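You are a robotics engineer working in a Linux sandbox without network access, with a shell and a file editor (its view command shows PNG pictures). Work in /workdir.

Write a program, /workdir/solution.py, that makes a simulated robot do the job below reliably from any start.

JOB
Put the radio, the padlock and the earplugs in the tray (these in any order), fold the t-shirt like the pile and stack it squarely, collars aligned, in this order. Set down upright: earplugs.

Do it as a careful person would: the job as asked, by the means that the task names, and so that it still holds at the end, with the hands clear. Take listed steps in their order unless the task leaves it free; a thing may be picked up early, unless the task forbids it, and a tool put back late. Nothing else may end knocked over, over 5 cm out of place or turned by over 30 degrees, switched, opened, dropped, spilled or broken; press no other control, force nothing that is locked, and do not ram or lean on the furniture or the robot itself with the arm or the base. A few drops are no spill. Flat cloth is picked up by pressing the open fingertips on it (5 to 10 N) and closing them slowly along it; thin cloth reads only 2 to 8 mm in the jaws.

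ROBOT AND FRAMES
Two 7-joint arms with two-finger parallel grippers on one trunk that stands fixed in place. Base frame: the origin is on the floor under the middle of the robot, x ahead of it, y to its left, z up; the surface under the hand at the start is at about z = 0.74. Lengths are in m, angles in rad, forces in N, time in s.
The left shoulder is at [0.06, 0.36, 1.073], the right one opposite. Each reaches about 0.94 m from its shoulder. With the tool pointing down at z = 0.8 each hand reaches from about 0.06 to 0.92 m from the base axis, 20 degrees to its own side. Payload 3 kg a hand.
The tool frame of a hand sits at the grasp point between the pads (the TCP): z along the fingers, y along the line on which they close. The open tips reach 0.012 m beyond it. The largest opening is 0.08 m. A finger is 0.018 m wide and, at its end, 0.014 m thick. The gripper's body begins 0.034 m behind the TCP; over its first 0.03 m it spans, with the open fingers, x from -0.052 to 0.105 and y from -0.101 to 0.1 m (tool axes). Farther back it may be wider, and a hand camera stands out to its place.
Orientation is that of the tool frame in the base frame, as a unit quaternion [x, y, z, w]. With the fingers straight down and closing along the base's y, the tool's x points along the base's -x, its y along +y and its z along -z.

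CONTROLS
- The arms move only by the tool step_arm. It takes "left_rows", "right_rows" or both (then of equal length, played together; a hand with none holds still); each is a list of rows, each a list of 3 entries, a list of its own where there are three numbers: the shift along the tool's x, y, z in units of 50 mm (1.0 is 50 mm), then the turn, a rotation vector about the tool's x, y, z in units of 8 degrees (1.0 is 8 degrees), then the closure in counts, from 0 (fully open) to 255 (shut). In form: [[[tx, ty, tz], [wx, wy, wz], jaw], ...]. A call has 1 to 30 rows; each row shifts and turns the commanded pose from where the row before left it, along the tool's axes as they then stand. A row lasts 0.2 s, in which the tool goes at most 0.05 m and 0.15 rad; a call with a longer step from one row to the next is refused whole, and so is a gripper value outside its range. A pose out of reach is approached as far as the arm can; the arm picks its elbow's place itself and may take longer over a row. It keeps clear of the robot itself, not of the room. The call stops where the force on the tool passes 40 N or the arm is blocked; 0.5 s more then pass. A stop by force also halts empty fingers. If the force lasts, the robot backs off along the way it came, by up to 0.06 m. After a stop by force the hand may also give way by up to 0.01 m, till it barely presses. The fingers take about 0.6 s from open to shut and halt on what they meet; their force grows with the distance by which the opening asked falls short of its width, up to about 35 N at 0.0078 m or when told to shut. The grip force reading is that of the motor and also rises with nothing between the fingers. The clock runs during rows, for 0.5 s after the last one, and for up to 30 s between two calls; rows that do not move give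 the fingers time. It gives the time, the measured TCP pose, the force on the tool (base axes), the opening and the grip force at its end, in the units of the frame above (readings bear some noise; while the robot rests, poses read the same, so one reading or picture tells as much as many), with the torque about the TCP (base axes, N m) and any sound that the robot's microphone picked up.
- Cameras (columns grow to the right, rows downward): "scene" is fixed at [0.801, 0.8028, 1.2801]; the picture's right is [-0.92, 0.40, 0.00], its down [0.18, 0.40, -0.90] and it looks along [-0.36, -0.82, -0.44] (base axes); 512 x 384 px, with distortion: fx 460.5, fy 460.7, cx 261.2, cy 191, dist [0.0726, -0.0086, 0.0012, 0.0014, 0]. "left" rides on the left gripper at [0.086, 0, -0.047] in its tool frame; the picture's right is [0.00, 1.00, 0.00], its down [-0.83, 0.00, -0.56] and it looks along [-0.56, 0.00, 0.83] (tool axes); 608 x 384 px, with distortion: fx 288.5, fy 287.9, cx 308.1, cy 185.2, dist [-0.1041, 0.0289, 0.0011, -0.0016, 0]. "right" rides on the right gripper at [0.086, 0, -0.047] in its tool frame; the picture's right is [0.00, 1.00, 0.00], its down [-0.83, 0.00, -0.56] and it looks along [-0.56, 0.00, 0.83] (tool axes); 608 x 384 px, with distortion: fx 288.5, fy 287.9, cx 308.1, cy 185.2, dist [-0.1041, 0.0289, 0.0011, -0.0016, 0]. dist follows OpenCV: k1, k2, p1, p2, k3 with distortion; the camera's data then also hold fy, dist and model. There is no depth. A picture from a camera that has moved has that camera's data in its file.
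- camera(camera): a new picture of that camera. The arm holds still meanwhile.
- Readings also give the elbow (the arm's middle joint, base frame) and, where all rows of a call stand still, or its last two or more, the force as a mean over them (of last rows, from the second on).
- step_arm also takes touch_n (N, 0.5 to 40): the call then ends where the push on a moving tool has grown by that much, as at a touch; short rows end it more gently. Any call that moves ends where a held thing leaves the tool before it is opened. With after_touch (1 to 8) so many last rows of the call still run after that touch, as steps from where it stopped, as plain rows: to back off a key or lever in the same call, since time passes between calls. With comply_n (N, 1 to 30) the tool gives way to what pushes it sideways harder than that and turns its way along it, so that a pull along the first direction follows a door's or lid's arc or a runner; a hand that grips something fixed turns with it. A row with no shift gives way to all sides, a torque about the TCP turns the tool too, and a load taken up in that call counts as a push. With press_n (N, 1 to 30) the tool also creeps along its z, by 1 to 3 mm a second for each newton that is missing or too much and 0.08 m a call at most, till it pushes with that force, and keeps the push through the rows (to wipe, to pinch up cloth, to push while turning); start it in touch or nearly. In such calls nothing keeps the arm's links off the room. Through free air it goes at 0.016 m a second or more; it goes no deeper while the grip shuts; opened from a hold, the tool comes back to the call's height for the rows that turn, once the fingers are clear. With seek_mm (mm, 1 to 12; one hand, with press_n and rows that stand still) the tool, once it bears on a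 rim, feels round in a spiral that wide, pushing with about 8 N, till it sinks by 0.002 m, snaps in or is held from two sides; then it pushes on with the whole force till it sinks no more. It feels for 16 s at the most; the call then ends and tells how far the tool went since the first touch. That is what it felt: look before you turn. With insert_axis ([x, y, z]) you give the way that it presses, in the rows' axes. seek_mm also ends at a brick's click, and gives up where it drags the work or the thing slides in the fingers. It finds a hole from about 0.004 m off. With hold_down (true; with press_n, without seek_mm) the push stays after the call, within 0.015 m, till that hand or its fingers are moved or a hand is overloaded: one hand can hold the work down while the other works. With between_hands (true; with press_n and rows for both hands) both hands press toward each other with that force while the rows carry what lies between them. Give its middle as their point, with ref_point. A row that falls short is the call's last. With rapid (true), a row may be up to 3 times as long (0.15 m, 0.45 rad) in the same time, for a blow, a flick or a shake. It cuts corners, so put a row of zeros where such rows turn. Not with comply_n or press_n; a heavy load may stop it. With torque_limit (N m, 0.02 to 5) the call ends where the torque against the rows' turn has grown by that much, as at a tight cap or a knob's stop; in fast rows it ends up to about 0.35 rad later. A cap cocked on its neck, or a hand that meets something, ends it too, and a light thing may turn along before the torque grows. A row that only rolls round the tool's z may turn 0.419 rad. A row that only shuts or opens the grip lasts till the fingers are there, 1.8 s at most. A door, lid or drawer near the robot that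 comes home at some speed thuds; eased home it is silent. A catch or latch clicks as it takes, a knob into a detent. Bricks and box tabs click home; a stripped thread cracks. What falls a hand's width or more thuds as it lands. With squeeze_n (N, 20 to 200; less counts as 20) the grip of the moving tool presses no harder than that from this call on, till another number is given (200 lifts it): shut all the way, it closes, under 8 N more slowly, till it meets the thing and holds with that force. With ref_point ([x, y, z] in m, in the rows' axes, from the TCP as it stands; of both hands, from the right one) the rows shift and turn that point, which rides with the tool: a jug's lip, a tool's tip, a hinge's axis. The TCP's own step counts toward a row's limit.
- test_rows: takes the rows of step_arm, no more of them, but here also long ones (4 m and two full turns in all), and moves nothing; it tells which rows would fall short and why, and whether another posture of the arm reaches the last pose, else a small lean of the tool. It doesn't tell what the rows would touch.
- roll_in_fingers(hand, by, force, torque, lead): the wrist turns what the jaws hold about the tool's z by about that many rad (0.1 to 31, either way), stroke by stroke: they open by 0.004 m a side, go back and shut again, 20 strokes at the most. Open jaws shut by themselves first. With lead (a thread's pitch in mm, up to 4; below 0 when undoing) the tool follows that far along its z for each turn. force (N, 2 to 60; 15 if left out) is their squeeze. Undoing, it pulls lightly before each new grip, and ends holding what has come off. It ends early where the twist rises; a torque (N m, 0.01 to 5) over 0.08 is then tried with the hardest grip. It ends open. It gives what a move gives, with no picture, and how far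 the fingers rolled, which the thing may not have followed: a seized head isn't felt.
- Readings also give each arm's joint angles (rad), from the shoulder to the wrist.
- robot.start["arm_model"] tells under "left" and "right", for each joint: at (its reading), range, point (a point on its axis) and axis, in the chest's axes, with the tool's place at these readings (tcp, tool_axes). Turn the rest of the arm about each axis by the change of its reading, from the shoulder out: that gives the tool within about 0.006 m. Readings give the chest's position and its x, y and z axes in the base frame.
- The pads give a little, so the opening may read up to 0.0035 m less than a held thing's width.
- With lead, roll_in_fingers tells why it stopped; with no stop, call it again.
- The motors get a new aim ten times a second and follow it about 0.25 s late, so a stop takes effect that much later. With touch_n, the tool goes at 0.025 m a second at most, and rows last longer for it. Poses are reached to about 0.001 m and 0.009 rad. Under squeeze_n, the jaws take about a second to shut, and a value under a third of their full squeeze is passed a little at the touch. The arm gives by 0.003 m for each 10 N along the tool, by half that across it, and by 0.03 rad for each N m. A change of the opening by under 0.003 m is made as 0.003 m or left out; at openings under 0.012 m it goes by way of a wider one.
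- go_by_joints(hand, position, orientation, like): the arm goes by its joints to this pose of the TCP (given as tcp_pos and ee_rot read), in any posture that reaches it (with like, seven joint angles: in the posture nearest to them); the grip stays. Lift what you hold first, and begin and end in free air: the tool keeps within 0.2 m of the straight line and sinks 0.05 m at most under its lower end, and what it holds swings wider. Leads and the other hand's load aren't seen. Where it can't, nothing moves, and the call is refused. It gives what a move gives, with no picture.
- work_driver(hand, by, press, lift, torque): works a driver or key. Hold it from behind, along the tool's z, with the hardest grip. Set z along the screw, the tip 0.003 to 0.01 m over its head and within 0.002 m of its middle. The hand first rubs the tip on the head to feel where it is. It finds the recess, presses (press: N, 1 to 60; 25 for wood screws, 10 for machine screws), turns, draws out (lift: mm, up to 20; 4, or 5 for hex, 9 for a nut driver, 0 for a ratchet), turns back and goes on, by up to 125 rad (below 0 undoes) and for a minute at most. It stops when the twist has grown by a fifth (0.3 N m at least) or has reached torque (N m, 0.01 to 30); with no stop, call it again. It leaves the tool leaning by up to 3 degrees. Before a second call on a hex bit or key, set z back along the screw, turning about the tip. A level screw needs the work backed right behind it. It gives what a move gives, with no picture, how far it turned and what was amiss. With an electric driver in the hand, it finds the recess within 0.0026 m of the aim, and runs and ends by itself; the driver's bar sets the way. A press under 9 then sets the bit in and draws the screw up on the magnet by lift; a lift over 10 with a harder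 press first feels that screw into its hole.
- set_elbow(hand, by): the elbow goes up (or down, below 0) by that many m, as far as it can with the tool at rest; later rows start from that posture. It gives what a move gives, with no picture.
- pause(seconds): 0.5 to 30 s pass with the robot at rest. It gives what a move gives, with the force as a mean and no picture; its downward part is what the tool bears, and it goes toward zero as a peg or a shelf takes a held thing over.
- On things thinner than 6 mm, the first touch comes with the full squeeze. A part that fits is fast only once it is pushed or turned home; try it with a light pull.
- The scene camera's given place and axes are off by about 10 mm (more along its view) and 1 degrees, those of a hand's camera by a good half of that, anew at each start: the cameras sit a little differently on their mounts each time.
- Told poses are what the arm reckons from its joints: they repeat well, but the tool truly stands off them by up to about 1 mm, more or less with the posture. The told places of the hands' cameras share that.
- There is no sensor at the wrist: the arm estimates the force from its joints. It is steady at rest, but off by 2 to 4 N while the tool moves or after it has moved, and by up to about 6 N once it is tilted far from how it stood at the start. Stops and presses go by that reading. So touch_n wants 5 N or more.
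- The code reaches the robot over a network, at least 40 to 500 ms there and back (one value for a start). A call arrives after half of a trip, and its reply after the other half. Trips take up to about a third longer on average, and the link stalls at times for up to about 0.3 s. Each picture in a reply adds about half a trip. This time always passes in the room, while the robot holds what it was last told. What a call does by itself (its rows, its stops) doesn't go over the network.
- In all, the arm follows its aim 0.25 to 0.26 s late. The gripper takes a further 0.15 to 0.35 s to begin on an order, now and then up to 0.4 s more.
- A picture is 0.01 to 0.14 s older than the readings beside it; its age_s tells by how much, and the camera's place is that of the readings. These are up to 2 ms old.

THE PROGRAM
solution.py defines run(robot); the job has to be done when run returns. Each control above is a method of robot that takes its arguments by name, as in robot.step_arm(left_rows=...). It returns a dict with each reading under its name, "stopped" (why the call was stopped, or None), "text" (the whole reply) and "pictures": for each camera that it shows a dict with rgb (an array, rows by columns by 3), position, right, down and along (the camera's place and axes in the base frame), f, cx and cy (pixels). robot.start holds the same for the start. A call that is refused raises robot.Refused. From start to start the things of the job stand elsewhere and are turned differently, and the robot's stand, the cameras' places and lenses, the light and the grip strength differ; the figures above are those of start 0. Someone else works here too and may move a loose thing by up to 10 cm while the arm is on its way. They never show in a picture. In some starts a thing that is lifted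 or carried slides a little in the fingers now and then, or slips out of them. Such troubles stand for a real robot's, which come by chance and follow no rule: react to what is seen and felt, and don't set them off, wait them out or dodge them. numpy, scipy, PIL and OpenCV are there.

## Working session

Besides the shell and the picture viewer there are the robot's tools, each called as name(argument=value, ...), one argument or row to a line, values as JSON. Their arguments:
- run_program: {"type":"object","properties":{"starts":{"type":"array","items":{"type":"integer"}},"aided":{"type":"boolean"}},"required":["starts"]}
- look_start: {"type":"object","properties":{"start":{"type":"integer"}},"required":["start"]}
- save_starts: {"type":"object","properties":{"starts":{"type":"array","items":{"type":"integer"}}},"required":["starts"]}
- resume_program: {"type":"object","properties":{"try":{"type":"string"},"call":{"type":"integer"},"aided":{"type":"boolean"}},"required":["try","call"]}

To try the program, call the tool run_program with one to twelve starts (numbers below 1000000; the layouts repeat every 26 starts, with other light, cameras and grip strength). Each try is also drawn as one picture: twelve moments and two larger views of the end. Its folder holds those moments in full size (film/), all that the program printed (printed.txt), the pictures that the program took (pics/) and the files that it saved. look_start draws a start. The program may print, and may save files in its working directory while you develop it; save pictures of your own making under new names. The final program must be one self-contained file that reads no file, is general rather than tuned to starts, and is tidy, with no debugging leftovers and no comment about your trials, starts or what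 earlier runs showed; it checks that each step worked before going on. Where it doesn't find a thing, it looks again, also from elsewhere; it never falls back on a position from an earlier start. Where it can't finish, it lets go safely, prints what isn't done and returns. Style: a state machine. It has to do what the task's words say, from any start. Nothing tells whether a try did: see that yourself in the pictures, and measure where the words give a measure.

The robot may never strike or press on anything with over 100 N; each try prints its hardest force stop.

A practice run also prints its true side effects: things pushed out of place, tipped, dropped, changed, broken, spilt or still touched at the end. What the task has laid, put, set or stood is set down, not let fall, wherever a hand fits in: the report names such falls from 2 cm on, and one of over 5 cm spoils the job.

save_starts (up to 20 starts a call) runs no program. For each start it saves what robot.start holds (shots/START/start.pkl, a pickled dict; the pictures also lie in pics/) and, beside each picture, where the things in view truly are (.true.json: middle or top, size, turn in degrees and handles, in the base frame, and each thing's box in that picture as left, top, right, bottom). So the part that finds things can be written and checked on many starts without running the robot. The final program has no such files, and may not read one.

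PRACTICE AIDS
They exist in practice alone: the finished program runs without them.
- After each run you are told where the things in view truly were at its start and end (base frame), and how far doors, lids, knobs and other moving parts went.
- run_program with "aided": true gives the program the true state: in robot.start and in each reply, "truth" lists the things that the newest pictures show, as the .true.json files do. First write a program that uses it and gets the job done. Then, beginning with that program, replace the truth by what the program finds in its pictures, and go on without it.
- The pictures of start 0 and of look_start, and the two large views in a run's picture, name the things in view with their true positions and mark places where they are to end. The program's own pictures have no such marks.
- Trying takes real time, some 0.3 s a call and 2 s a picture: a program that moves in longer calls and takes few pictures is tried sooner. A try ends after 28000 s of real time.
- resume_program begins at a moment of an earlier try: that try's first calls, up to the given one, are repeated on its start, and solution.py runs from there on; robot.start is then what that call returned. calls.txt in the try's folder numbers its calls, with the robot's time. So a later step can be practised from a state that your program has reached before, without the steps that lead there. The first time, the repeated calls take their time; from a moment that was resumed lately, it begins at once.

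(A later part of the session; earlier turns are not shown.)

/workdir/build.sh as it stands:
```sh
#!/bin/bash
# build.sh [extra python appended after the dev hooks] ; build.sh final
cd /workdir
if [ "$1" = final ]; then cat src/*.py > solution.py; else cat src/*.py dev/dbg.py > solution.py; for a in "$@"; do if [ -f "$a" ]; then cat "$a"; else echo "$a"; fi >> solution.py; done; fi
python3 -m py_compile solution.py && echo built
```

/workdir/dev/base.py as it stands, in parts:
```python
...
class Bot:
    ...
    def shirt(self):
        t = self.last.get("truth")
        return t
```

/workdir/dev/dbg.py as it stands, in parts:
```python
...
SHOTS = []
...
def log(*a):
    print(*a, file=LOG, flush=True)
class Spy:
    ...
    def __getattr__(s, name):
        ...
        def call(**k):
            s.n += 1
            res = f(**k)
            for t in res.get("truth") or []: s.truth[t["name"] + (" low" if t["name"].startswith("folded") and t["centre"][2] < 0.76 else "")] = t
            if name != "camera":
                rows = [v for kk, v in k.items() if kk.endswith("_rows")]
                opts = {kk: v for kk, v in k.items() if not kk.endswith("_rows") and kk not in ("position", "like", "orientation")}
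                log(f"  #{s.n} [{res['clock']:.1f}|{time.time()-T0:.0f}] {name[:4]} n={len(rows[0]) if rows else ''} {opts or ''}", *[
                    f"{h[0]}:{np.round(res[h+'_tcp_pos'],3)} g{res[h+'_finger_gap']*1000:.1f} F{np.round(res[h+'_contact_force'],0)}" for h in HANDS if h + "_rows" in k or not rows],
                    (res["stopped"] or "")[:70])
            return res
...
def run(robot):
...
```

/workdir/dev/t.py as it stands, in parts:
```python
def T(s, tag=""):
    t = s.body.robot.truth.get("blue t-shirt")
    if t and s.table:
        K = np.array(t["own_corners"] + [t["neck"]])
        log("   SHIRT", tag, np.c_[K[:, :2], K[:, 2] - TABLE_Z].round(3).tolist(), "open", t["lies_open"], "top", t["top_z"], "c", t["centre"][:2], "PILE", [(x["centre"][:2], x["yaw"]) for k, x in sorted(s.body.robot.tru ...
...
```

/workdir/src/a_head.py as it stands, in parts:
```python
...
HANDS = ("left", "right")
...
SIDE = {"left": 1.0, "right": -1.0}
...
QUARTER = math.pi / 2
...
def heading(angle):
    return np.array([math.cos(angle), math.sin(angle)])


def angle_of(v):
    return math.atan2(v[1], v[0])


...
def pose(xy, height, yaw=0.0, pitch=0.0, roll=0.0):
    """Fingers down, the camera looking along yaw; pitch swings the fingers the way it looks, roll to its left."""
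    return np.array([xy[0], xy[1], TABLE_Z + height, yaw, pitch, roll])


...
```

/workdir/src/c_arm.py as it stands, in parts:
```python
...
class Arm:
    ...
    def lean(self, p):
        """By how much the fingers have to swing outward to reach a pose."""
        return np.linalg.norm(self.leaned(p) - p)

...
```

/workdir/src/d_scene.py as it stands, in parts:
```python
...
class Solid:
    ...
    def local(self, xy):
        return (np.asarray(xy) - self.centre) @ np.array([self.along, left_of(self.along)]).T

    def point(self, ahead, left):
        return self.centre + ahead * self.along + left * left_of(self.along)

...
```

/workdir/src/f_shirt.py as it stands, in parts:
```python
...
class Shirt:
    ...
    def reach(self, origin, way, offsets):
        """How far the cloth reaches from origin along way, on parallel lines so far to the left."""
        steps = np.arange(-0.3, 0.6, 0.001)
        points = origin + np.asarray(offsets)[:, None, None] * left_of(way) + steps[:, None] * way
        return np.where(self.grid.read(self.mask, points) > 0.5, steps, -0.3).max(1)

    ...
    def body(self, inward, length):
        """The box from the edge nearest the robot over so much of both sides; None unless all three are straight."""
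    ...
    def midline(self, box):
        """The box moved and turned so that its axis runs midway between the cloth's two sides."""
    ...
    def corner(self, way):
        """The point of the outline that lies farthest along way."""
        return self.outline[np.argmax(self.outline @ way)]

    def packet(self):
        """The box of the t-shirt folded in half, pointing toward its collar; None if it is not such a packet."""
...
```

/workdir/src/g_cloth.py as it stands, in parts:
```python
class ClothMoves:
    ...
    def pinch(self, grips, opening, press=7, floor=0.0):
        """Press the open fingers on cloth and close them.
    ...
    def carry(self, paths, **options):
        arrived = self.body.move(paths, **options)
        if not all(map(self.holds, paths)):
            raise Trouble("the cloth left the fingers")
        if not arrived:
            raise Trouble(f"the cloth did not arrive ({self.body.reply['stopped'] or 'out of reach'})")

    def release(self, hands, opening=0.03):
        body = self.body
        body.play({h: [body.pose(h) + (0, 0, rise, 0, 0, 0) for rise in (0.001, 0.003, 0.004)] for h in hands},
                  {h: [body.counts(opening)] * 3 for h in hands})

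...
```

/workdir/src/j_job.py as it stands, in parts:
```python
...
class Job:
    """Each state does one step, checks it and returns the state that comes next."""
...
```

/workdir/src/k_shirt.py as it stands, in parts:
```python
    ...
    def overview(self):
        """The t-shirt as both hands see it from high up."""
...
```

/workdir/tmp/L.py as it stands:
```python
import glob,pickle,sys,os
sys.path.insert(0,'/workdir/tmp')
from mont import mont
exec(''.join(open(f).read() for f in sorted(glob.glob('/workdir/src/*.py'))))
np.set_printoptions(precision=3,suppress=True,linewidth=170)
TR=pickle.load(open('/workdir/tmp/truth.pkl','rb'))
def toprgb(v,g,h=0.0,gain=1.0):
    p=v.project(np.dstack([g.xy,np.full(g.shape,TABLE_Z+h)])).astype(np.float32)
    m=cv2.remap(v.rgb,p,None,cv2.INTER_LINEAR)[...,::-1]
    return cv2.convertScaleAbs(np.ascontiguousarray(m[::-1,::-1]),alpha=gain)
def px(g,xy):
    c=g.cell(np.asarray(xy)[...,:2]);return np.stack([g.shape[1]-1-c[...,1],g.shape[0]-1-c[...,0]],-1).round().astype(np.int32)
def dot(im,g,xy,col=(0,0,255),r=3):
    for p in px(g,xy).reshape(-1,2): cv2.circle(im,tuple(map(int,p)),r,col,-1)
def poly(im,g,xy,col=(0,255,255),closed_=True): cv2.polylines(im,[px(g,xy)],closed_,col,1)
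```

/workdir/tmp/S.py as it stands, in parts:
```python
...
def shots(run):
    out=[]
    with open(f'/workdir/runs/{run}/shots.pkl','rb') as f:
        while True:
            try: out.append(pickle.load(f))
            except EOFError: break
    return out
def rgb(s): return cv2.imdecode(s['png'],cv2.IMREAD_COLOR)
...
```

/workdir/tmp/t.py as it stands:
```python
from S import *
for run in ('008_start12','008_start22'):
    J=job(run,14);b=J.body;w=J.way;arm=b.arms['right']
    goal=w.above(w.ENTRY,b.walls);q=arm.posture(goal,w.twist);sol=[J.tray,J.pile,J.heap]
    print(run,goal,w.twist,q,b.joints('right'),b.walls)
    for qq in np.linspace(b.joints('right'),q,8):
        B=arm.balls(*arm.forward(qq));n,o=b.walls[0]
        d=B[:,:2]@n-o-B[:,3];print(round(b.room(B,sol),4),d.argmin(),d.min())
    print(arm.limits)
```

```bash
cd /workdir; cat runs/018_start1/log.txt | cut -c1-260 | head -60
```

```text
STATE xfold after #126 cpu 0.8
grip left [ 0.845  0.046  0.757 -0.912  0.36   0.   ] [0.215 0.08 ] 0.28564453125
grip right [ 0.843 -0.114  0.757  1.029  0.36   0.   ] [ 0.204 -0.08 ] 0.107421875
  #127 [226.5|4] step n=8 {'rapid': True} l:[0.854 0.053 0.803] g26.0 F[-1.  1.  3.] r:[ 0.855 -0.12   0.804] g25.5 F[0. 1. 0.] 
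  #128 [227.6|9] step n=2  l:[0.855 0.055 0.762] g26.0 F[-1.  1.  6.] r:[ 0.854 -0.122  0.76 ] g25.5 F[0. 2. 2.] 
  #129 [230.3|24] step n=11 {'press_n': 7} l:[0.846 0.047 0.76 ] g0.0 F[-0.  3.  7.] r:[ 0.845 -0.115  0.758] g0.0 F[ 1. -1.  8.] 
TROUBLE xfold the fingers took no cloth line 1921
  #130 [232.1|31] step n=6  l:[0.845 0.047 0.886] g0.0 F[-0.  2. -1.] 
  #131 [234.0|36] step n=6  r:[ 0.844 -0.114  0.885] g0.0 F[-0.  1.  0.] 
STATE read_shirt after #131 cpu 1.2
  #132 [236.8|38] step n=6 {'rapid': True} l:[0.521 0.105 1.189] g80.1 F[-2.  2. -1.] r:[ 0.518 -0.274  1.189] g80.1 F[ 0.  1. -2.] 
  #133 look left shot 0
  #134 look right shot 1
   SHIRT -> fold_half [[0.4, -0.116, 0.021], [0.426, -0.003, 0.018], [0.745, -0.009, 0.017], [0.746, -0.052, 0.025], [0.874, -0.034, 0.002]] open 0.57 top 0.781 c [0.654, -0.045] PILE [([0.644, 0.3], -94.0), ([0.661, 0.297], -100.0)]
   area 0.1022 sheet (array([ 0.638, -0.051]), array([0.481, 0.352]), 0.063) packet None drag None pile (array([0.647, 0.295]), array([0.219, 0.197]), np.float64(-0.172))
STATE fold_half after #134 cpu 1.8
  #135 [239.9|42] step n=8 {'rapid': True} l:[0.841 0.067 0.804] g29.7 F[-1.  1.  3.] r:[ 0.845 -0.14   0.803] g29.7 F[1. 2. 2.] 
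  #136 [240.8|45] step n=2  l:[0.84  0.067 0.761] g29.7 F[-1.  1.  7.] r:[ 0.843 -0.138  0.76 ] g30.0 F[-0.  2.  2.] 
  #137 [243.6|58] step n=11 {'press_n': 7} l:[0.829 0.057 0.76 ] g2.8 F[-0.  2.  7.] r:[ 0.832 -0.131  0.758] g0.0 F[ 2. -0.  8.] 
TROUBLE fold_half the fingers took no cloth line 1682
  #138 [244.6|63] step n=1 {'touch_n': 6} l:[0.829 0.057 0.76 ] g2.8 F[-2.  1.  4.] stopped in row 1 (left hand): the force on the tool changed by as much
  #139 [246.2|70] step n=3  l:[0.829 0.057 0.761] g22.7 F[-0.  2.  5.] 
  #140 [248.7|81] step n=6  l:[0.828 0.055 0.888] g23.0 F[-1.  2. -0.] 
  #141 [251.2|86] step n=6  r:[ 0.832 -0.131  0.889] g0.0 F[ 0. -0. -1.] 
STATE read_shirt after #141 cpu 2.1
  #142 [254.0|89] step n=6 {'rapid': True} l:[0.52  0.108 1.191] g80.1 F[-1.  1. -0.] r:[ 0.518 -0.274  1.191] g79.8 F[0. 2. 0.] 
  #143 look left shot 2
  #144 look right shot 3
   SHIRT -> fold_half [[0.403, -0.117, 0.021], [0.429, -0.003, 0.018], [0.746, -0.01, 0.018], [0.748, -0.056, 0.025], [0.876, -0.034, 0.002]] open 0.57 top 0.781 c [0.656, -0.047] PILE [([0.644, 0.3], -94.0), ([0.661, 0.297], -100.0)]
   area 0.1021 sheet (array([ 0.64 , -0.051]), array([0.481, 0.352]), 0.063) packet None drag None pile (array([0.647, 0.295]), array([0.219, 0.197]), np.float64(-0.172))
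STATE fold_half after #144 cpu 2.7
  #145 [257.3|93] step n=8 {'rapid': True} l:[0.833 0.06  0.803] g30.0 F[-1.  1.  0.] r:[ 0.848 -0.128  0.802] g30.5 F[1. 1. 1.] 
  #146 [258.3|96] step n=2  l:[0.832 0.062 0.76 ] g30.0 F[-1. -0.  8.] r:[ 0.85 -0.13  0.76] g30.2 F[1. 1. 9.] 
  #147 [261.0|109] step n=11 {'press_n': 7} l:[0.822 0.053 0.76 ] g3.1 F[0. 2. 6.] r:[ 0.839 -0.122  0.759] g2.8 F[-0. -1.  9.] 
  #148 [265.2|132] step n=18  l:[0.452 0.026 0.771] g3.1 F[-0.  1.  2.] r:[ 0.459 -0.144  0.771] g2.8 F[ 1. -0.  2.] 
  #149 [267.2|147] step n=3  l:[0.451 0.026 0.775] g30.0 F[-1.  1. -0.] r:[ 0.459 -0.145  0.774] g29.7 F[0. 1. 0.] 
STATE read_shirt after #149 cpu 3.1
  #150 [268.6|156] step n=3  l:[0.451 0.026 0.87 ] g30.2 F[1. 2. 0.] r:[ 0.46  -0.145  0.87 ] g29.7 F[ 1. -0. -1.] 
  #151 [270.4|162] step n=5 {'rapid': True} l:[0.521 0.106 1.19 ] g80.1 F[-2.  2. -0.] r:[ 0.517 -0.274  1.19 ] g79.8 F[0. 1. 0.] 
  #152 look left shot 4
  #153 look right shot 5
   SHIRT -> line_up [[0.406, -0.126, 0.022], [0.426, -0.01, 0.018], [0.495, -0.053, 0.008], [0.527, -0.12, 0.005], [0.478, -0.057, 0.021]] open 0.29 top 0.802 c [0.519, -0.058] PILE [([0.644, 0.3], -94.0), ([0.661, 0.297], -100.0)]
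   area 0.0512 sheet None packet (array([ 0.517, -0.059]), array([0.227, 0.227]), np.float64(-3.084)) drag None pile (array([0.647, 0.295]), array([0.219, 0.197]), np.float64(-0.172))
STATE line_up after #153 cpu 3.6
  #154 [273.1|166] go_b n= {'hand': 'right'} l:[0.521 0.106 1.189] g80.1 F[-2.  2. -0.] r:[ 0.42 -0.4   1.08] g79.8 F[-0.  2. -1.] 
  #155 [274.5|167] step n=4  l:[0.602 0.216 1.162] g80.1 F[-2.  1.  1.] 
  #156 look left shot 6
  #157 [276.4|170] go_b n= {'hand': 'left'} l:[ 0.498 -0.06   1.1  ] g80.1 F[-0.  1.  0.] r:[ 0.42 -0.4   1.08] g79.8 F[ 1.  1. -2.] 
  #158 look left shot 7
  #159 [278.5|174] step n=5 {'rapid': True} l:[ 0.515 -0.058  0.811] g80.1 F[-2.  2. -1.] 
  #160 [279.4|180] step n=2  l:[ 0.516 -0.057  0.764] g80.1 F[-2.  1.  1.] 
  #161 [284.9|221] step n=24 {'press_n': 4} l:[ 0.539 -0.059  0.761] g79.8 F[0. 1. 4.] 
  #162 [286.1|229] step n=3  l:[ 0.539 -0.058  0.878] g80.1 F[-1.  1.  0.] 
   SHIRT -> line_up [[0.606, 0.052, 0.021], [0.64, -0.063, 0.016], [0.558, -0.054, 0.009], [0.501, -0.006, 0.005], [0.574, -0.043, 0.018]] open 0.29 top 0.801 c [0.536, -0.06] PILE [([0.644, 0.3], -94.0), ([0.661, 0.297], -100.0)]
   area 0.051 sheet None packet (array([ 0.539, -0.058]), array([0.226, 0.227]), np.float64(0.446)) drag (1, np.float64(0.56)) pile (array([0.642, 0.297]), array([0.225, 0.199]), np.float64(-0.114))
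STATE line_up after #162 cpu 4.2
  #163 [287.0|233] step n=1  l:[ 0.538 -0.058  0.91 ] g80.1 F[-1.  1. -1.] 
  #164 [288.8|234] go_b n= {'hand': 'left'} l:[ 0.552 -0.045  1.1  ] g80.1 F[-0.  1.  0.] r:[ 0.421 -0.4    1.08 ] g79.8 F[ 0.  2. -1.] 
  #165 look left shot 8
  #166 [291.0|237] step n=6 {'rapid': True} l:[ 0.542 -0.06   0.81 ] g80.1 F[-0.  1. -0.] 
```

```bash
cd /workdir && export PYTHONPATH=$PYTHONPATH:tmp && python3 tmp/V.py 4 420 018_start1:0..8; sed -n 60,130p runs/018_start1/log.txt | cut -c1-240
```

```text
  #166 [291.0|237] step n=6 {'rapid': True} l:[ 0.542 -0.06   0.81 ] g80.1 F[-0.  1. -0.] 
  #167 [292.0|241] step n=2  l:[ 0.54  -0.06   0.765] g80.1 F[-1. -0.  1.] 
  #168 [294.2|258] step n=8 {'press_n': 4} l:[0.456 0.02  0.759] g80.1 F[-1. -1.  2.] 
  #169 [295.4|266] step n=3  l:[0.457 0.02  0.878] g80.1 F[-0.  1.  0.] 
   SHIRT -> line_up [[0.535, 0.121, 0.021], [0.56, 0.004, 0.016], [0.479, 0.018, 0.009], [0.426, 0.068, 0.005], [0.494, 0.032, 0.013]] open 0.28 top 0.803 c [0.458, 0.014] PILE [([0.644, 0.3], -94.0), ([0.661, 0.297], -100.0)]
   area 0.0512 sheet None packet (array([0.457, 0.021]), array([0.225, 0.229]), np.float64(0.446)) drag (1, np.float64(0.56)) pile (array([0.642, 0.297]), array([0.225, 0.199]), np.float64(-0.114))
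STATE line_up after #169 cpu 4.6
  #170 [296.3|270] step n=1  l:[0.457 0.02  0.91 ] g80.1 F[-0.  1. -1.] 
  #171 [298.2|271] go_b n= {'hand': 'left'} l:[0.447 0.037 1.101] g80.1 F[-1.  1.  0.] r:[ 0.421 -0.4    1.08 ] g79.8 F[ 2.  1. -0.] 
  #172 look left shot 9
   SHIRT -> stack [[0.535, 0.121, 0.021], [0.561, 0.004, 0.016], [0.479, 0.018, 0.009], [0.426, 0.068, 0.005], [0.494, 0.032, 0.013]] open 0.28 top 0.803 c [0.458, 0.014] PILE [([0.644, 0.3], -94.0), ([0.661, 0.297], -100.0)]
   area 0.0419 sheet None packet (array([0.462, 0.013]), array([0.222, 0.229]), np.float64(0.451)) drag (1, np.float64(0.56)) pile (array([0.642, 0.297]), array([0.225, 0.199]), np.float64(-0.114))
STATE stack after #172 cpu 5.0
  #173 [300.2|275] step n=5 {'rapid': True} l:[0.507 0.148 0.801] g40.0 F[-1.  2.  1.] 
  #174 [301.2|280] step n=2  l:[0.508 0.147 0.761] g40.0 F[-1.  1.  1.] 
  #175 [304.0|299] step n=11 {'press_n': 8} l:[0.502 0.128 0.758] g3.9 F[-1.  2.  8.] 
  #176 [309.6|341] step n=25  l:[0.755 0.389 0.81 ] g3.9 F[-2.  0.  1.] 
  #177 [310.7|351] step n=3  l:[0.755 0.389 0.813] g39.8 F[-0.  1.  1.] 
STATE check_stack after #177 cpu 5.2
  #178 [312.1|360] step n=3  l:[0.755 0.389 0.91 ] g39.8 F[-2.  2.  1.] 
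  #179 [313.7|362] go_b n= {'hand': 'left'} l:[0.628 0.315 1.12 ] g39.8 F[-1.  1. -0.] r:[ 0.42 -0.4   1.08] g79.8 F[ 1.  0. -1.] 
  #180 look left shot 10
TROUBLE check_stack the t-shirt's print does not show on the pile line 1771
   SHIRT -> read_shirt [[0.762, 0.35, 0.057], [0.655, 0.269, 0.057], [0.618, 0.309, 0.055], [0.576, 0.385, 0.086], [0.581, 0.279, 0.077]] open 0.26 top 0.844 c [0.583, 0.322] PILE [([0.644, 0.3], -94.0), ([0.661, 0.297], -100.0)]
   area 0.0419 sheet None packet (array([0.462, 0.013]), array([0.222, 0.229]), np.float64(0.451)) drag (1, np.float64(0.56)) pile (array([0.642, 0.297]), array([0.225, 0.199]), np.float64(-0.114))
TRUTH {'name': 'blue t-shirt', 'centre': [0.583, 0.322, 0.793], 'corners': [[0.473, 0.252, 0.763], [0.62, 0.198, 0.807], [0.763, 0.395, 0.778], [0.55, 0.449, 0.757]], 'top_z': 0.844, 'own_corners': [[0.762, 0.35, 0.797], [0.655, 0.269, 0.79
STATE read_shirt after #180 cpu 5.4
  #181 [315.4|366] step n=4 {'rapid': True} l:[0.519 0.109 1.191] g79.8 F[-2.  2.  0.] r:[ 0.518 -0.271  1.19 ] g79.8 F[ 1.  1. -0.] 
  #182 look left shot 11
  #183 look right shot 12
TROUBLE read_shirt the t-shirt is not in view line 1504
   SHIRT -> read_shirt [[0.762, 0.35, 0.057], [0.655, 0.269, 0.057], [0.618, 0.309, 0.055], [0.576, 0.385, 0.086], [0.581, 0.279, 0.077]] open 0.26 top 0.844 c [0.583, 0.322] PILE [([0.644, 0.3], -94.0), ([0.661, 0.297], -100.0)]
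   area 0.0419 sheet None packet (array([0.462, 0.013]), array([0.222, 0.229]), np.float64(0.451)) drag (1, np.float64(0.56)) pile (array([0.642, 0.297]), array([0.225, 0.199]), np.float64(-0.114))
STATE read_shirt after #183 cpu 5.8
  #184 [316.7|369] step n=1 {'rapid': True} l:[0.52  0.108 1.19 ] g79.8 F[-2.  1.  0.] r:[ 0.517 -0.271  1.19 ] g79.8 F[1. 1. 0.] 
  #185 look left shot 13
  #186 look right shot 14
TROUBLE read_shirt the t-shirt is not in view line 1504
   SHIRT -> read_shirt [[0.762, 0.35, 0.057], [0.655, 0.269, 0.057], [0.618, 0.309, 0.055], [0.576, 0.385, 0.086], [0.581, 0.279, 0.077]] open 0.26 top 0.844 c [0.583, 0.322] PILE [([0.644, 0.3], -94.0), ([0.661, 0.297], -100.0)]
   area 0.0419 sheet None packet (array([0.462, 0.013]), array([0.222, 0.229]), np.float64(0.451)) drag (1, np.float64(0.56)) pile (array([0.642, 0.297]), array([0.225, 0.199]), np.float64(-0.114))
STATE read_shirt after #186 cpu 6.2
  #187 [318.1|372] step n=1 {'rapid': True} l:[0.519 0.108 1.19 ] g79.8 F[-2.  1.  0.] r:[ 0.518 -0.272  1.19 ] g79.8 F[-0.  0. -0.] 
  #188 look left shot 15
  #189 look right shot 16
TROUBLE read_shirt the t-shirt is not in view line 1504
   SHIRT -> read_shirt [[0.762, 0.35, 0.057], [0.655, 0.269, 0.057], [0.618, 0.309, 0.055], [0.576, 0.385, 0.086], [0.581, 0.279, 0.077]] open 0.26 top 0.844 c [0.583, 0.322] PILE [([0.644, 0.3], -94.0), ([0.661, 0.297], -100.0)]
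   area 0.0419 sheet None packet (array([0.462, 0.013]), array([0.222, 0.229]), np.float64(0.451)) drag (1, np.float64(0.56)) pile (array([0.642, 0.297]), array([0.225, 0.199]), np.float64(-0.114))
STATE read_shirt after #189 cpu 6.6
  #190 [319.5|376] step n=1 {'rapid': True} l:[0.52  0.109 1.19 ] g79.8 F[-2.  1.  0.] r:[ 0.517 -0.271  1.19 ] g79.8 F[ 0.  0. -1.] 
  #191 look left shot 17
  #192 look right shot 18
TROUBLE read_shirt the t-shirt is not in view line 1504
   SHIRT -> read_shirt [[0.762, 0.35, 0.057], [0.655, 0.269, 0.057], [0.618, 0.309, 0.055], [0.576, 0.385, 0.086], [0.581, 0.279, 0.077]] open 0.26 top 0.844 c [0.583, 0.322] PILE [([0.644, 0.3], -94.0), ([0.661, 0.297], -100.0)]
   area 0.0419 sheet None packet (array([0.462, 0.013]), array([0.222, 0.229]), np.float64(0.451)) drag (1, np.float64(0.56)) pile (array([0.642, 0.297]), array([0.225, 0.199]), np.float64(-0.114))
STATE read_shirt after #192 cpu 7.0
  #193 [320.9|380] step n=1 {'rapid': True} l:[0.519 0.109 1.19 ] g79.8 F[-2.  1.  1.] r:[ 0.518 -0.272  1.19 ] g79.8 F[0. 1. 1.] 
  #194 look left shot 19
  #195 look right shot 20
TROUBLE read_shirt the t-shirt is not in view line 1504
   SHIRT -> read_shirt [[0.762, 0.35, 0.057], [0.655, 0.269, 0.057], [0.618, 0.309, 0.055], [0.576, 0.385, 0.086], [0.581, 0.279, 0.077]] open 0.26 top 0.844 c [0.583, 0.322] PILE [([0.644, 0.3], -94.0), ([0.661, 0.297], -100.0)]
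   area 0.0419 sheet None packet (array([0.462, 0.013]), array([0.222, 0.229]), np.float64(0.451)) drag (1, np.float64(0.56)) pile (array([0.642, 0.297]), array([0.225, 0.199]), np.float64(-0.114))
```

View /workdir/tmp/a.png

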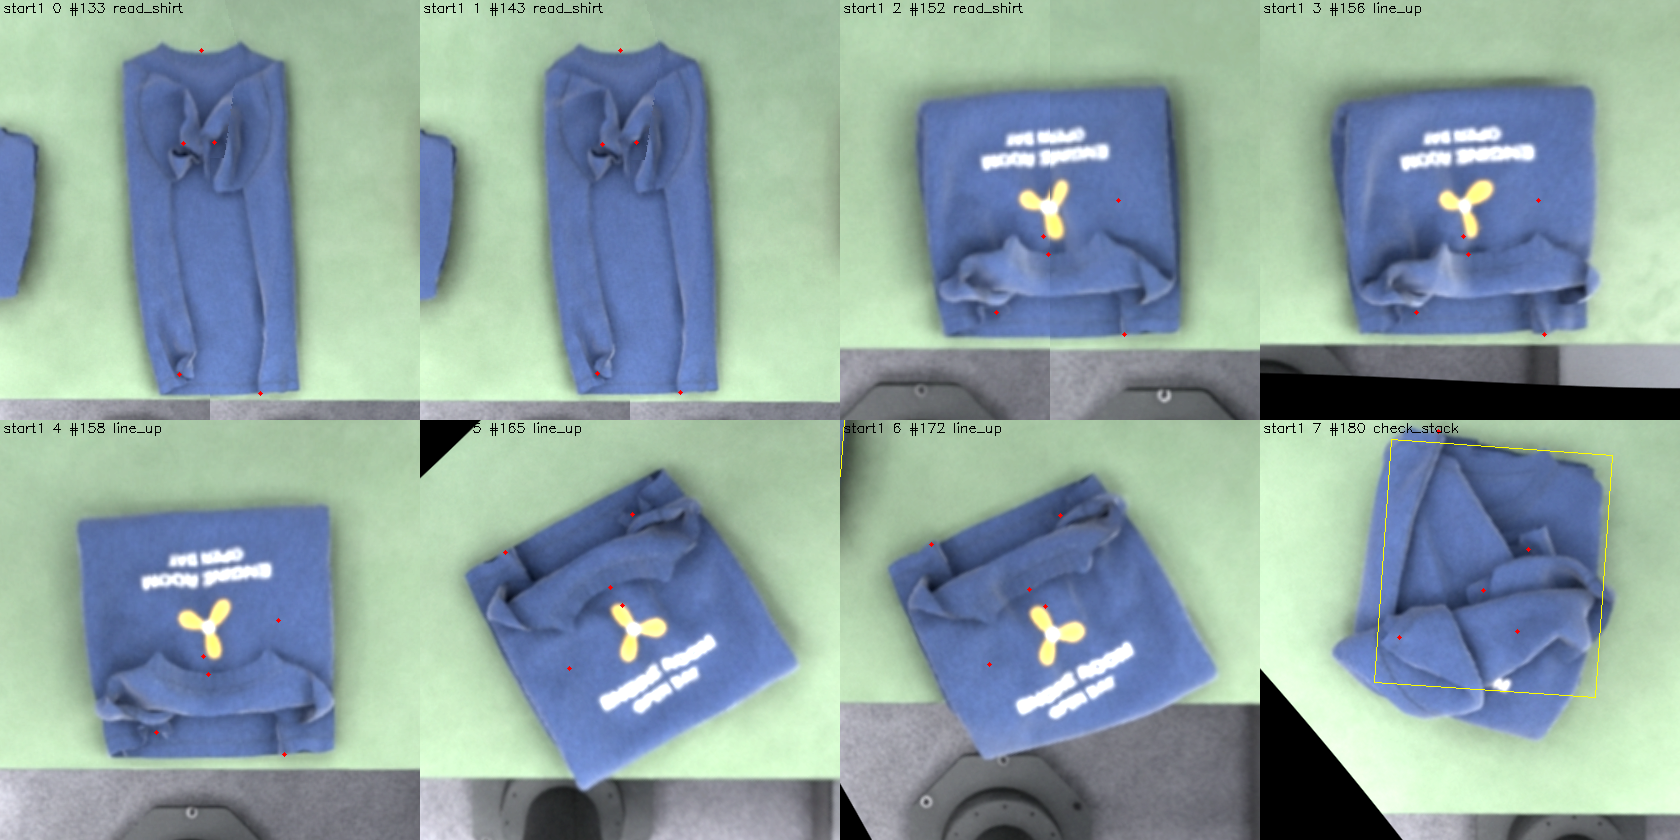

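```bash
cd /workdir && export PYTHONPATH=$PYTHONPATH:tmp && grep -n -A24 "def fold_half" src_015/k_shirt.py; ls runs | tail -30; for r in runs/015_*; do echo $r; grep -A6 "STATE fold_half" $r/log.txt | cut -c1-200; done
```

```text
170:    def fold_half(self):
171-        """Fold the collar end of the strip over onto its hem, once it lies where both hands reach that end."""
172-        sheet, table = self.sheet, self.table
173-        middle = table.across(sheet.point(0.2, 0))
174-        shifts = [(share * (self.lane(0.125)[0] - middle)) * table.left - back * table.inward
175-                  for back in np.arange(0, 0.2, 0.01) for share in (0.0, 1.0)]
176-        shift = next(s for s in shifts if all(self.lean(h, p + np.r_[0.015 * out, 0, 0, 0, 0]) < (0.2 if s is shifts[0] else 0.05)
177-                                              for h, (p, out) in self.collar_grips(s).items()))
178-        if shift.any():
179-            hand = "left" if middle > 0 else "right"
180-            self.cloth.slide(hand, [pose(sheet.centre + s, 0, sheet.angle - SIDE[hand] * QUARTER) for s in (0, shift)])
181-            self.sheet = Solid(sheet.centre + shift, sheet.angle, sheet.half, 0.0)
182-            return "read_shirt"
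183-        grips = self.collar_grips(shift)
184-        self.cloth.pinch(grips, 0.03)
185-        paths = {}
186-        for hand, (grip, _) in grips.items():
187-            ahead = sheet.local(grip[:2])[0]
188-            landing = sheet.point(-ahead - 0.012, SIDE[hand] * 0.085)
189-            paths[hand] = self.cloth.arc(grip[:2], landing, grip[3], grip[4], 0.035, 0.75, 9)
190-        self.cloth.carry(paths, speed=0.17)
191-        self.cloth.release(HANDS)
192-        return "read_shirt"
193-
194-    # ------------------------------------------------------------ the t-shirt: stacking it
009_start1
009_start12
009_start2
009_start22
009_start3
009_start9
010_start1
010_start12
010_start18
010_start2
010_start22
010_start9
011_start12
012_start12
013_start12
014_start12
015_start0
015_start1
015_start10
015_start11
015_start19
015_start9
016_start0
016_start1
016_start10
016_start12
016_start5
016_start9
017_start1
018_start1
runs/015_start0
runs/015_start1
STATE fold_half after #126 cpu 19.0
  #127 [228.4|1012] step n=8 {'rapid': True} l:[0.795 0.054 0.8  ] g30.0 F[-1.  1.  0.] r:[ 0.813 -0.103  0.798] g30.0 F[ 0.  0. -1.] 
  #128 [229.3|1017] step n=2  l:[0.794 0.053 0.762] g30.0 F[-1.  1.  2.] r:[ 0.814 -0.102  0.763] g30.0 F[0. 0. 0.] 
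  #129 [232.1|1040] step n=11 {'press_n': 7} l:[0.784 0.043 0.758] g3.4 F[1. 3. 7.] r:[ 0.803 -0.093  0.758] g2.8 F[-0.  2.  8.] 
  #130 [236.7|1077] step n=20  l:[0.382 0.016 0.77 ] g3.4 F[-1. -0.  1.] r:[ 0.402 -0.152  0.771] g2.8 F[1. 2. 1.] 
  #131 [237.9|1089] step n=3  l:[0.383 0.017 0.774] g30.5 F[-1.  1. -1.] r:[ 0.402 -0.152  0.775] g29.7 F[ 0.  0. -1.] 
STATE read_shirt after #131 cpu 19.4
runs/015_start10
STATE fold_half after #135 cpu 19.8
  #136 [238.1|958] step n=8 {'rapid': True} l:[0.796 0.12  0.803] g30.1 F[-0. -2.  2.] r:[ 0.813 -0.057  0.803] g30.4 F[2. 1. 0.] 
  #137 [239.3|963] step n=2  l:[0.795 0.123 0.759] g30.1 F[-2. -1.  3.] r:[ 0.812 -0.057  0.76 ] g30.4 F[ 1. -0.  2.] 
  #138 [242.1|982] step n=11 {'press_n': 7} l:[0.785 0.113 0.758] g3.8 F[-1.  2.  6.] r:[ 0.801 -0.05   0.759] g3.5 F[-2. -2.  6.] 
  #139 [246.8|1019] step n=20  l:[0.386 0.083 0.773] g3.5 F[-2. -1.  2.] r:[ 0.399 -0.086  0.773] g3.5 F[-1.  1.  3.] 
  #140 [247.9|1030] step n=3  l:[0.386 0.083 0.776] g29.7 F[ 1.  0. -1.] r:[ 0.399 -0.086  0.776] g30.4 F[-1. -2.  2.] 
STATE read_shirt after #140 cpu 20.2
runs/015_start11
STATE fold_half after #141 cpu 19.9
  #142 [252.7|957] step n=8 {'rapid': True} l:[0.769 0.156 0.803] g30.5 F[-1.  0.  0.] r:[ 0.799 -0.019  0.804] g29.7 F[-1. -0.  1.] 
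  #143 [253.9|961] step n=2  l:[0.768 0.157 0.761] g30.5 F[ 0. -1. -1.] r:[ 0.798 -0.021  0.76 ] g29.7 F[-1. -1.  2.] 
  #144 [256.8|980] step n=11 {'press_n': 7} l:[0.76  0.146 0.758] g4.1 F[-1.  3.  8.] r:[ 0.785 -0.015  0.758] g2.4 F[ 0. -2.  6.] 
  #145 [262.2|1021] step n=20  l:[0.368 0.088 0.771] g4.1 F[ 0. -1. -0.] r:[ 0.398 -0.077  0.772] g2.4 F[-1. -1.  1.] 
  #146 [263.5|1034] step n=3  l:[0.368 0.088 0.775] g30.0 F[ 0.  0. -1.] r:[ 0.398 -0.077  0.776] g30.5 F[-1. -1. -2.] 
STATE read_shirt after #146 cpu 20.2
runs/015_start19
runs/015_start9
STATE fold_half after #128 cpu 19.4
  #129 [221.0|877] step n=7 {'rapid': True} r:[ 0.609 -0.13   0.81 ] g79.8 F[ 0. -0.  0.] 
  #130 [222.0|883] step n=2  r:[ 0.608 -0.128  0.763] g79.8 F[0. 0. 2.] 
  #131 [224.2|906] step n=8 {'press_n': 4} r:[ 0.598 -0.018  0.756] g79.8 F[-0. -1.  1.] 
  #132 [225.4|917] step n=3  r:[ 0.598 -0.019  0.88 ] g79.8 F[ 1.  1. -0.] 
STATE read_shirt after #132 cpu 19.7
  #133 [227.6|924] step n=6 {'rapid': True} l:[0.518 0.004 1.19 ] g80.0 F[-1. -1.  0.] r:[ 0.583 -0.087  0.94 ] g79.8 F[1. 1. 1.] 
```

```bash
cd /workdir && cat > dev/x8.py <<'EOF'

def scene(s):
    r = s.body.robot; p = r.camera(camera="scene")["pictures"]["scene"]
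    ok, png = cv2.imencode(".png", np.ascontiguousarray(p["rgb"]))
    SHOTS.append(dict(state=r.state, n=r.n, hand="scene", pic={k: x for k, x in p.items() if k != "rgb"}, png=png, gap=0.08, truth=dict(r.truth)))
    with open("shots.pkl", "ab") as f: pickle.dump(SHOTS[-1], f)
def halt(s, state, trouble):
    log("TROUBLE", state, trouble); s.let_go = lambda: None; return "finish"
Job.recover = halt
def xfold(s):
    P = dict(XP, **XS[max(int(d[:3]) for d in os.listdir("/workdir/runs")) - XBASE]); log(P, os.getcwd())
    b = s.body; sheet = s.sheet
    strip = s.shirt.midline(sheet); grips = {}
    for hand in HANDS:
        side = SIDE[hand]; out = heading(sheet.angle + side * P["dir"])
        if P["lat"] is None:
            grip = s.shirt.corner(heading(sheet.angle + side * 0.75)) - P["deep"] * out
        else:
            ahead = s.shirt.reach(strip.centre, strip.along, [side * P["lat"]])[0]
            grip = strip.point(ahead, side * P["lat"]) - P["deep"] * out
        g = pose(grip, 0.017, angle_of(out) - side * QUARTER, P["pitch"])
        log("grip", hand, g, strip.local(grip), b.arms[hand].lean(g + np.r_[0.013 * out, 0, 0, 0, 0]))
        grips[hand] = g, out
    s.cloth.pinch(grips, P["open"])
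    paths = {}
    for hand, (grip, _) in grips.items():
        ahead, aside = strip.local(grip[:2]); land = SIDE[hand] * P["land"] if P["land"] else aside
        arc = s.cloth.arc(strip.point(ahead, aside), strip.point(-ahead - P["over"], land), grip[3], grip[4], P["h"], P["lift"], 9)
        for p, t in zip(arc, P["tilt"]): p[4:] += t * heading(strip.angle - grip[3])
        paths[hand] = arc
    for i, j in P["legs"]:
        s.cloth.carry({h: p[i:j] for h, p in paths.items()}, speed=P["speed"], spin=1.2); scene(s)
    s.cloth.release(HANDS)
    b.robot.state = "fold_half"
    s.sheet = None; s.shirt = s.overview(); scene(s); T(s, "folded")
    s.packet = s.shirt.packet()
    return XNEXT
Job.xfold = xfold
XNEXT = "finish"
XP = dict(dir=0.6, lat=None, deep=0.032, open=0.028, pitch=0.2, land=0.085, over=0.0, h=0.035, lift=0.75, tilt=[0] * 8, speed=0.17, legs=[(0, 3), (3, 5), (5, 8)])
EOF
./build.sh dev/t.py dev/x8.py 'RESUME=("016_start1",126,"xfold")' 'XBASE=19' 'XS=[dict(tilt=[0.3,0.6,0.9,1.05,1.05,1.05,1.0,0.9],h=0.045), dict(lat=0.072,dir=0.3,deep=0.031,open=0.026,land=0.078), dict(lat=0.072,dir=0.3,deep=0.031,open=0.026,land=0.078,tilt=[0.3,0.6,0.9,1.05,1.05,1.05,1.0,0.9],h=0.045)]'
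```

```text
built
```

resume_program(
  try="016_start1",
  call=126,
  aided=true,
)

```text
start 1: the program ran to its end; ended at 244 s after 15 calls; force stops 0; side effects: none; picture: runs/019_start1/film.png
truly, at the start (base frame, m): radio middle [0.486, -0.376, 0.755], turned -168.0 degrees; shirt tray top [0.69, -0.45, 0.744], turned -90.0 degrees; padlock middle [0.588, -0.174, 0.75], turned -59.0 degrees; earplugs middle [0.466, 0.152, 0.762], turned -84.0 degrees; blue t-shirt middle [0.709, -0.026, 0.77], its own corners (two of the hem, then the upper outer ends) [[0.642, 0.02, 0.742], [0.688, -0.049, 0.744], [0.668, -0.102, 0.741], [0.687, 0.077, 0.741]], the middle of its top edge [0.793, -0.083, 0.749], 17% lying open; tray middle [0.69, -0.45, 0.76], turned -90.0 degrees; folded blue t-shirt middle [0.652, 0.3, 0.771], turned -98.0 degrees; folded blue t-shirt middle [0.661, 0.295, 0.75], turned -101.0 degrees
truly, at the end (base frame, m): radio middle [0.726, -0.457, 0.759], turned 180.0 degrees; shirt tray top [0.69, -0.45, 0.744], turned -90.0 degrees; padlock middle [0.645, -0.485, 0.754], turned -90.0 degrees; earplugs middle [0.645, -0.434, 0.766], turned -39.0 degrees; blue t-shirt middle [0.524, -0.055, 0.755], its own corners (two of the hem, then the upper outer ends) [[0.397, -0.138, 0.758], [0.427, -0.026, 0.753], [0.511, 0.005, 0.762], [0.559, -0.122, 0.748]], the middle of its top edge [0.498, -0.044, 0.779], 30% lying open
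Not done: the t-shirt not folded and stacked
```

```bash
cd /workdir; cat runs/019_start1/log.txt | cut -c1-260 | head -60
```

```text
STATE xfold after #126 cpu 0.7
{'dir': 0.6, 'lat': None, 'deep': 0.032, 'open': 0.028, 'pitch': 0.2, 'land': 0.085, 'over': 0.0, 'h': 0.045, 'lift': 0.75, 'tilt': [0.3, 0.6, 0.9, 1.05, 1.05, 1.05, 1.0, 0.9], 'speed': 0.17, 'legs': [(0, 3), (3, 5), (5, 8)]} /workdir/runs/019_start1
grip left [ 0.823  0.053  0.757 -0.912  0.2    0.   ] [0.194 0.088] 0.18798828125
grip right [ 0.825 -0.125  0.757  1.029  0.2    0.   ] [ 0.186 -0.089] 0.0732421875
  #127 [226.6|5] step n=8 {'rapid': True} l:[0.833 0.062 0.799] g27.7 F[-0.  1.  0.] r:[ 0.837 -0.132  0.799] g28.3 F[-0.  2. -0.] 
  #128 [227.6|11] step n=2  l:[0.835 0.062 0.764] g27.7 F[-1.  1.  1.] r:[ 0.837 -0.131  0.764] g28.3 F[-0.  1. -1.] 
  #129 [230.4|32] step n=11 {'press_n': 7} l:[0.826 0.052 0.76 ] g3.1 F[-0.  3.  8.] r:[ 0.828 -0.123  0.759] g2.2 F[ 2. -1.  7.] 
  #130 [233.8|56] step n=7 {'rapid': True} l:[0.703 0.044 0.899] g3.1 F[1. 3. 1.] r:[ 0.71  -0.128  0.89 ] g2.0 F[ 1.  2. -2.] 
  #132 [235.7|71] step n=6 {'rapid': True} l:[0.555 0.035 0.908] g3.1 F[2. 2. 0.] r:[ 0.568 -0.138  0.903] g2.0 F[ 1. -0. -3.] 
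  #134 [237.8|90] step n=7 {'rapid': True} l:[0.435 0.027 0.784] g3.1 F[ 1.  2. -0.] r:[ 0.455 -0.142  0.784] g2.0 F[ 0.  1. -2.] 
  #136 [239.5|110] step n=3  l:[0.435 0.027 0.789] g30.0 F[ 0.  2. -0.] r:[ 0.455 -0.142  0.788] g30.0 F[ 1.  1. -2.] 
  #137 [240.7|118] step n=2  l:[0.436 0.026 0.87 ] g30.0 F[0. 2. 1.] r:[ 0.455 -0.143  0.87 ] g30.0 F[-0.  1. -2.] 
  #138 [243.5|126] step n=6 {'rapid': True} l:[0.519 0.105 1.19 ] g80.1 F[-2.  1. -0.] r:[ 0.517 -0.276  1.19 ] g80.1 F[ 1.  2. -2.] 
  #139 look left shot 3
  #140 look right shot 4
   SHIRT folded [[0.397, -0.138, 0.018], [0.427, -0.026, 0.013], [0.511, 0.005, 0.022], [0.559, -0.122, 0.008], [0.498, -0.044, 0.039]] open 0.3 top 0.818 c [0.524, -0.055] PILE [([0.644, 0.3], -94.0), ([0.661, 0.297], -100.0)]
```

```bash
cd /workdir && export PYTHONPATH=$PYTHONPATH:tmp && cat > tmp/X.py <<'EOF'
from S import *
# X.py run ... : scene crops and the final top view of each experiment
import subprocess
rows=[]
for r in sys.argv[1:]:
    S=shots(r); ims=[]
    sc=[x for x in S if x['hand']=='scene']
    for x in sc[:4]:
        p=x['pic']; R=np.array([p[k] for k in('right','down','along')]); q=R@(np.array([0.56,-0.05,0.84])-p['position']); u,v=int(p['cx']+p['f']*q[0]/q[2]),int(p['cy']+p['f']*q[1]/q[2])
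        im=cv2.copyMakeBorder(rgb(x)[...,::-1].copy(),200,200,200,200,0)[v+200-85:v+200+85,u+200-100:u+200+100]
        ims.append(cv2.convertScaleAbs(cv2.resize(im,(400,340),interpolation=cv2.INTER_CUBIC),alpha=1.5))
    while len(ims)<4: ims.append(np.zeros((340,400,3),np.uint8))
    ok=subprocess.run(['python3','tmp/V.py','1','340',r+':-1'],capture_output=True).returncode==0
    ims.append(cv2.imread('tmp/a.png') if ok else np.zeros((340,340,3),np.uint8))
    cv2.putText(ims[0],r,(3,14),0,0.5,(0,0,255),1)
    rows.append(np.hstack(ims))
cv2.imwrite('tmp/a.png',np.vstack(rows))
EOF
python3 tmp/X.py 019_start1
```

```text
(no output)
```

View /workdir/tmp/a.png

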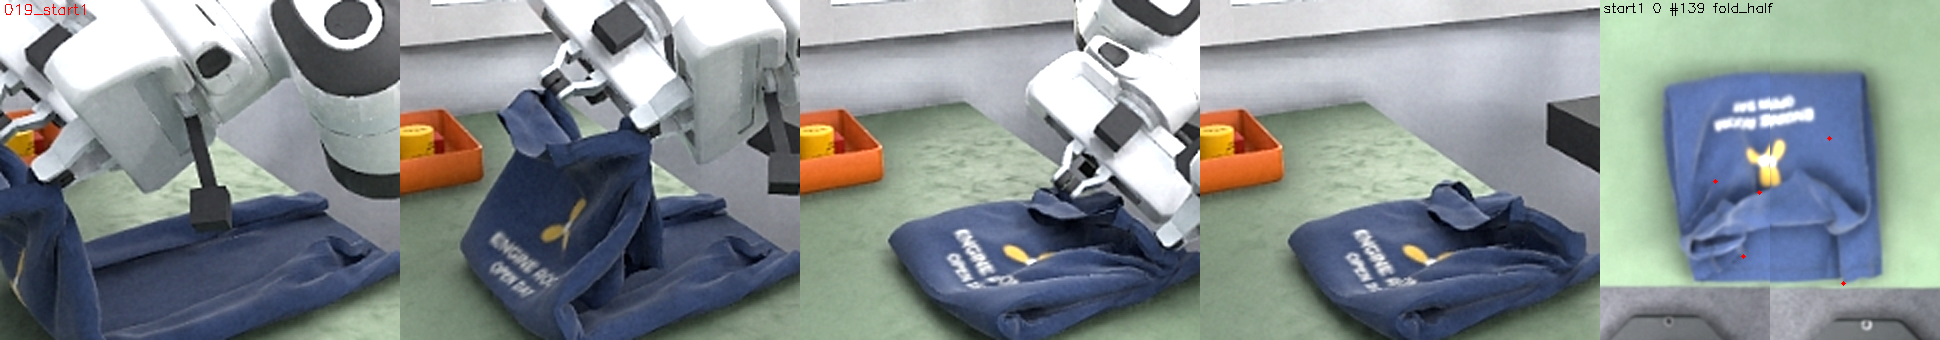

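resume_program(
  try="016_start1",
  call=126,
  aided=true,
)

```text
start 1: the program ran to its end; ended at 230 s after 3 calls; force stops 0; side effects: shirt is still touched; picture: runs/020_start1/film.png
truly, at the start (base frame, m): radio middle [0.486, -0.376, 0.755], turned -168.0 degrees; shirt tray top [0.69, -0.45, 0.744], turned -90.0 degrees; padlock middle [0.588, -0.174, 0.75], turned -59.0 degrees; earplugs middle [0.466, 0.152, 0.762], turned -84.0 degrees; blue t-shirt middle [0.709, -0.026, 0.77], its own corners (two of the hem, then the upper outer ends) [[0.642, 0.02, 0.742], [0.688, -0.049, 0.744], [0.668, -0.102, 0.741], [0.687, 0.077, 0.741]], the middle of its top edge [0.793, -0.083, 0.749], 17% lying open; tray middle [0.69, -0.45, 0.76], turned -90.0 degrees; folded blue t-shirt middle [0.652, 0.3, 0.771], turned -98.0 degrees; folded blue t-shirt middle [0.661, 0.295, 0.75], turned -101.0 degrees
truly, at the end (base frame, m): radio middle [0.726, -0.457, 0.759], turned 180.0 degrees; shirt tray top [0.69, -0.45, 0.744], turned -90.0 degrees; padlock middle [0.645, -0.485, 0.754], turned -90.0 degrees; earplugs middle [0.645, -0.434, 0.766], turned -39.0 degrees; blue t-shirt middle [0.652, -0.045, 0.747], its own corners (two of the hem, then the upper outer ends) [[0.399, -0.117, 0.761], [0.425, -0.004, 0.759], [0.743, -0.01, 0.755], [0.744, -0.052, 0.766]], the middle of its top edge [0.87, -0.033, 0.742], 57% lying open; folded blue t-shirt middle [0.661, 0.297, 0.75], turned -100.0 degrees; folded blue t-shirt middle [0.644, 0.3, 0.771], turned -94.0 degrees; tray middle [0.69, -0.45, 0.76], turned -90.0 degrees
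Not done: the t-shirt not folded and stacked
```

```bash
cd /workdir && export PYTHONPATH=$PYTHONPATH:tmp; cat runs/020_start1/log.txt | cut -c1-260 | head -60; python3 tmp/X.py 020_start1
```

```text
STATE xfold after #126 cpu 0.5
{'dir': 0.3, 'lat': 0.072, 'deep': 0.031, 'open': 0.026, 'pitch': 0.2, 'land': 0.078, 'over': 0.0, 'h': 0.035, 'lift': 0.75, 'tilt': [0, 0, 0, 0, 0, 0, 0, 0], 'speed': 0.17, 'legs': [(0, 3), (3, 5), (5, 8)]} /workdir/runs/020_start1
grip left [ 0.836  0.028  0.757 -1.212  0.2    0.   ] [0.205 0.063] 0.47363281250000006
grip right [ 0.835 -0.098  0.757  1.329  0.2    0.   ] [ 0.197 -0.063] 0.2587890625
  #127 [226.5|3] step n=9 {'rapid': True} l:[0.847 0.033 0.803] g26.0 F[-0.  1.  3.] r:[ 0.849 -0.1    0.803] g25.5 F[1. 1. 0.] 
  #128 [227.5|7] step n=2  l:[0.848 0.033 0.766] g25.8 F[-2.  1. 12.] r:[ 0.847 -0.101  0.763] g25.5 F[1. 1. 5.] 
  #129 [230.2|23] step n=11 {'press_n': 7} l:[0.836 0.029 0.762] g0.0 F[0. 3. 7.] r:[ 0.836 -0.098  0.76 ] g0.0 F[ 2. -2.  6.] 
TROUBLE xfold the fingers took no clothTraceback (most recent call last):
  File "/workdir/tmp/X.py", line 6, in <module>
    S=shots(r); ims=[]
  File "/workdir/tmp/S.py", line 5, in shots
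    with open(f'/workdir/runs/{run}/shots.pkl','rb') as f:
         ~~~~^^^^^^^^^^^^^^^^^^^^^^^^^^^^^^^^^^^^^^^
FileNotFoundError: [Errno 2] No such file or directory: '/workdir/runs/020_start1/shots.pkl'
```

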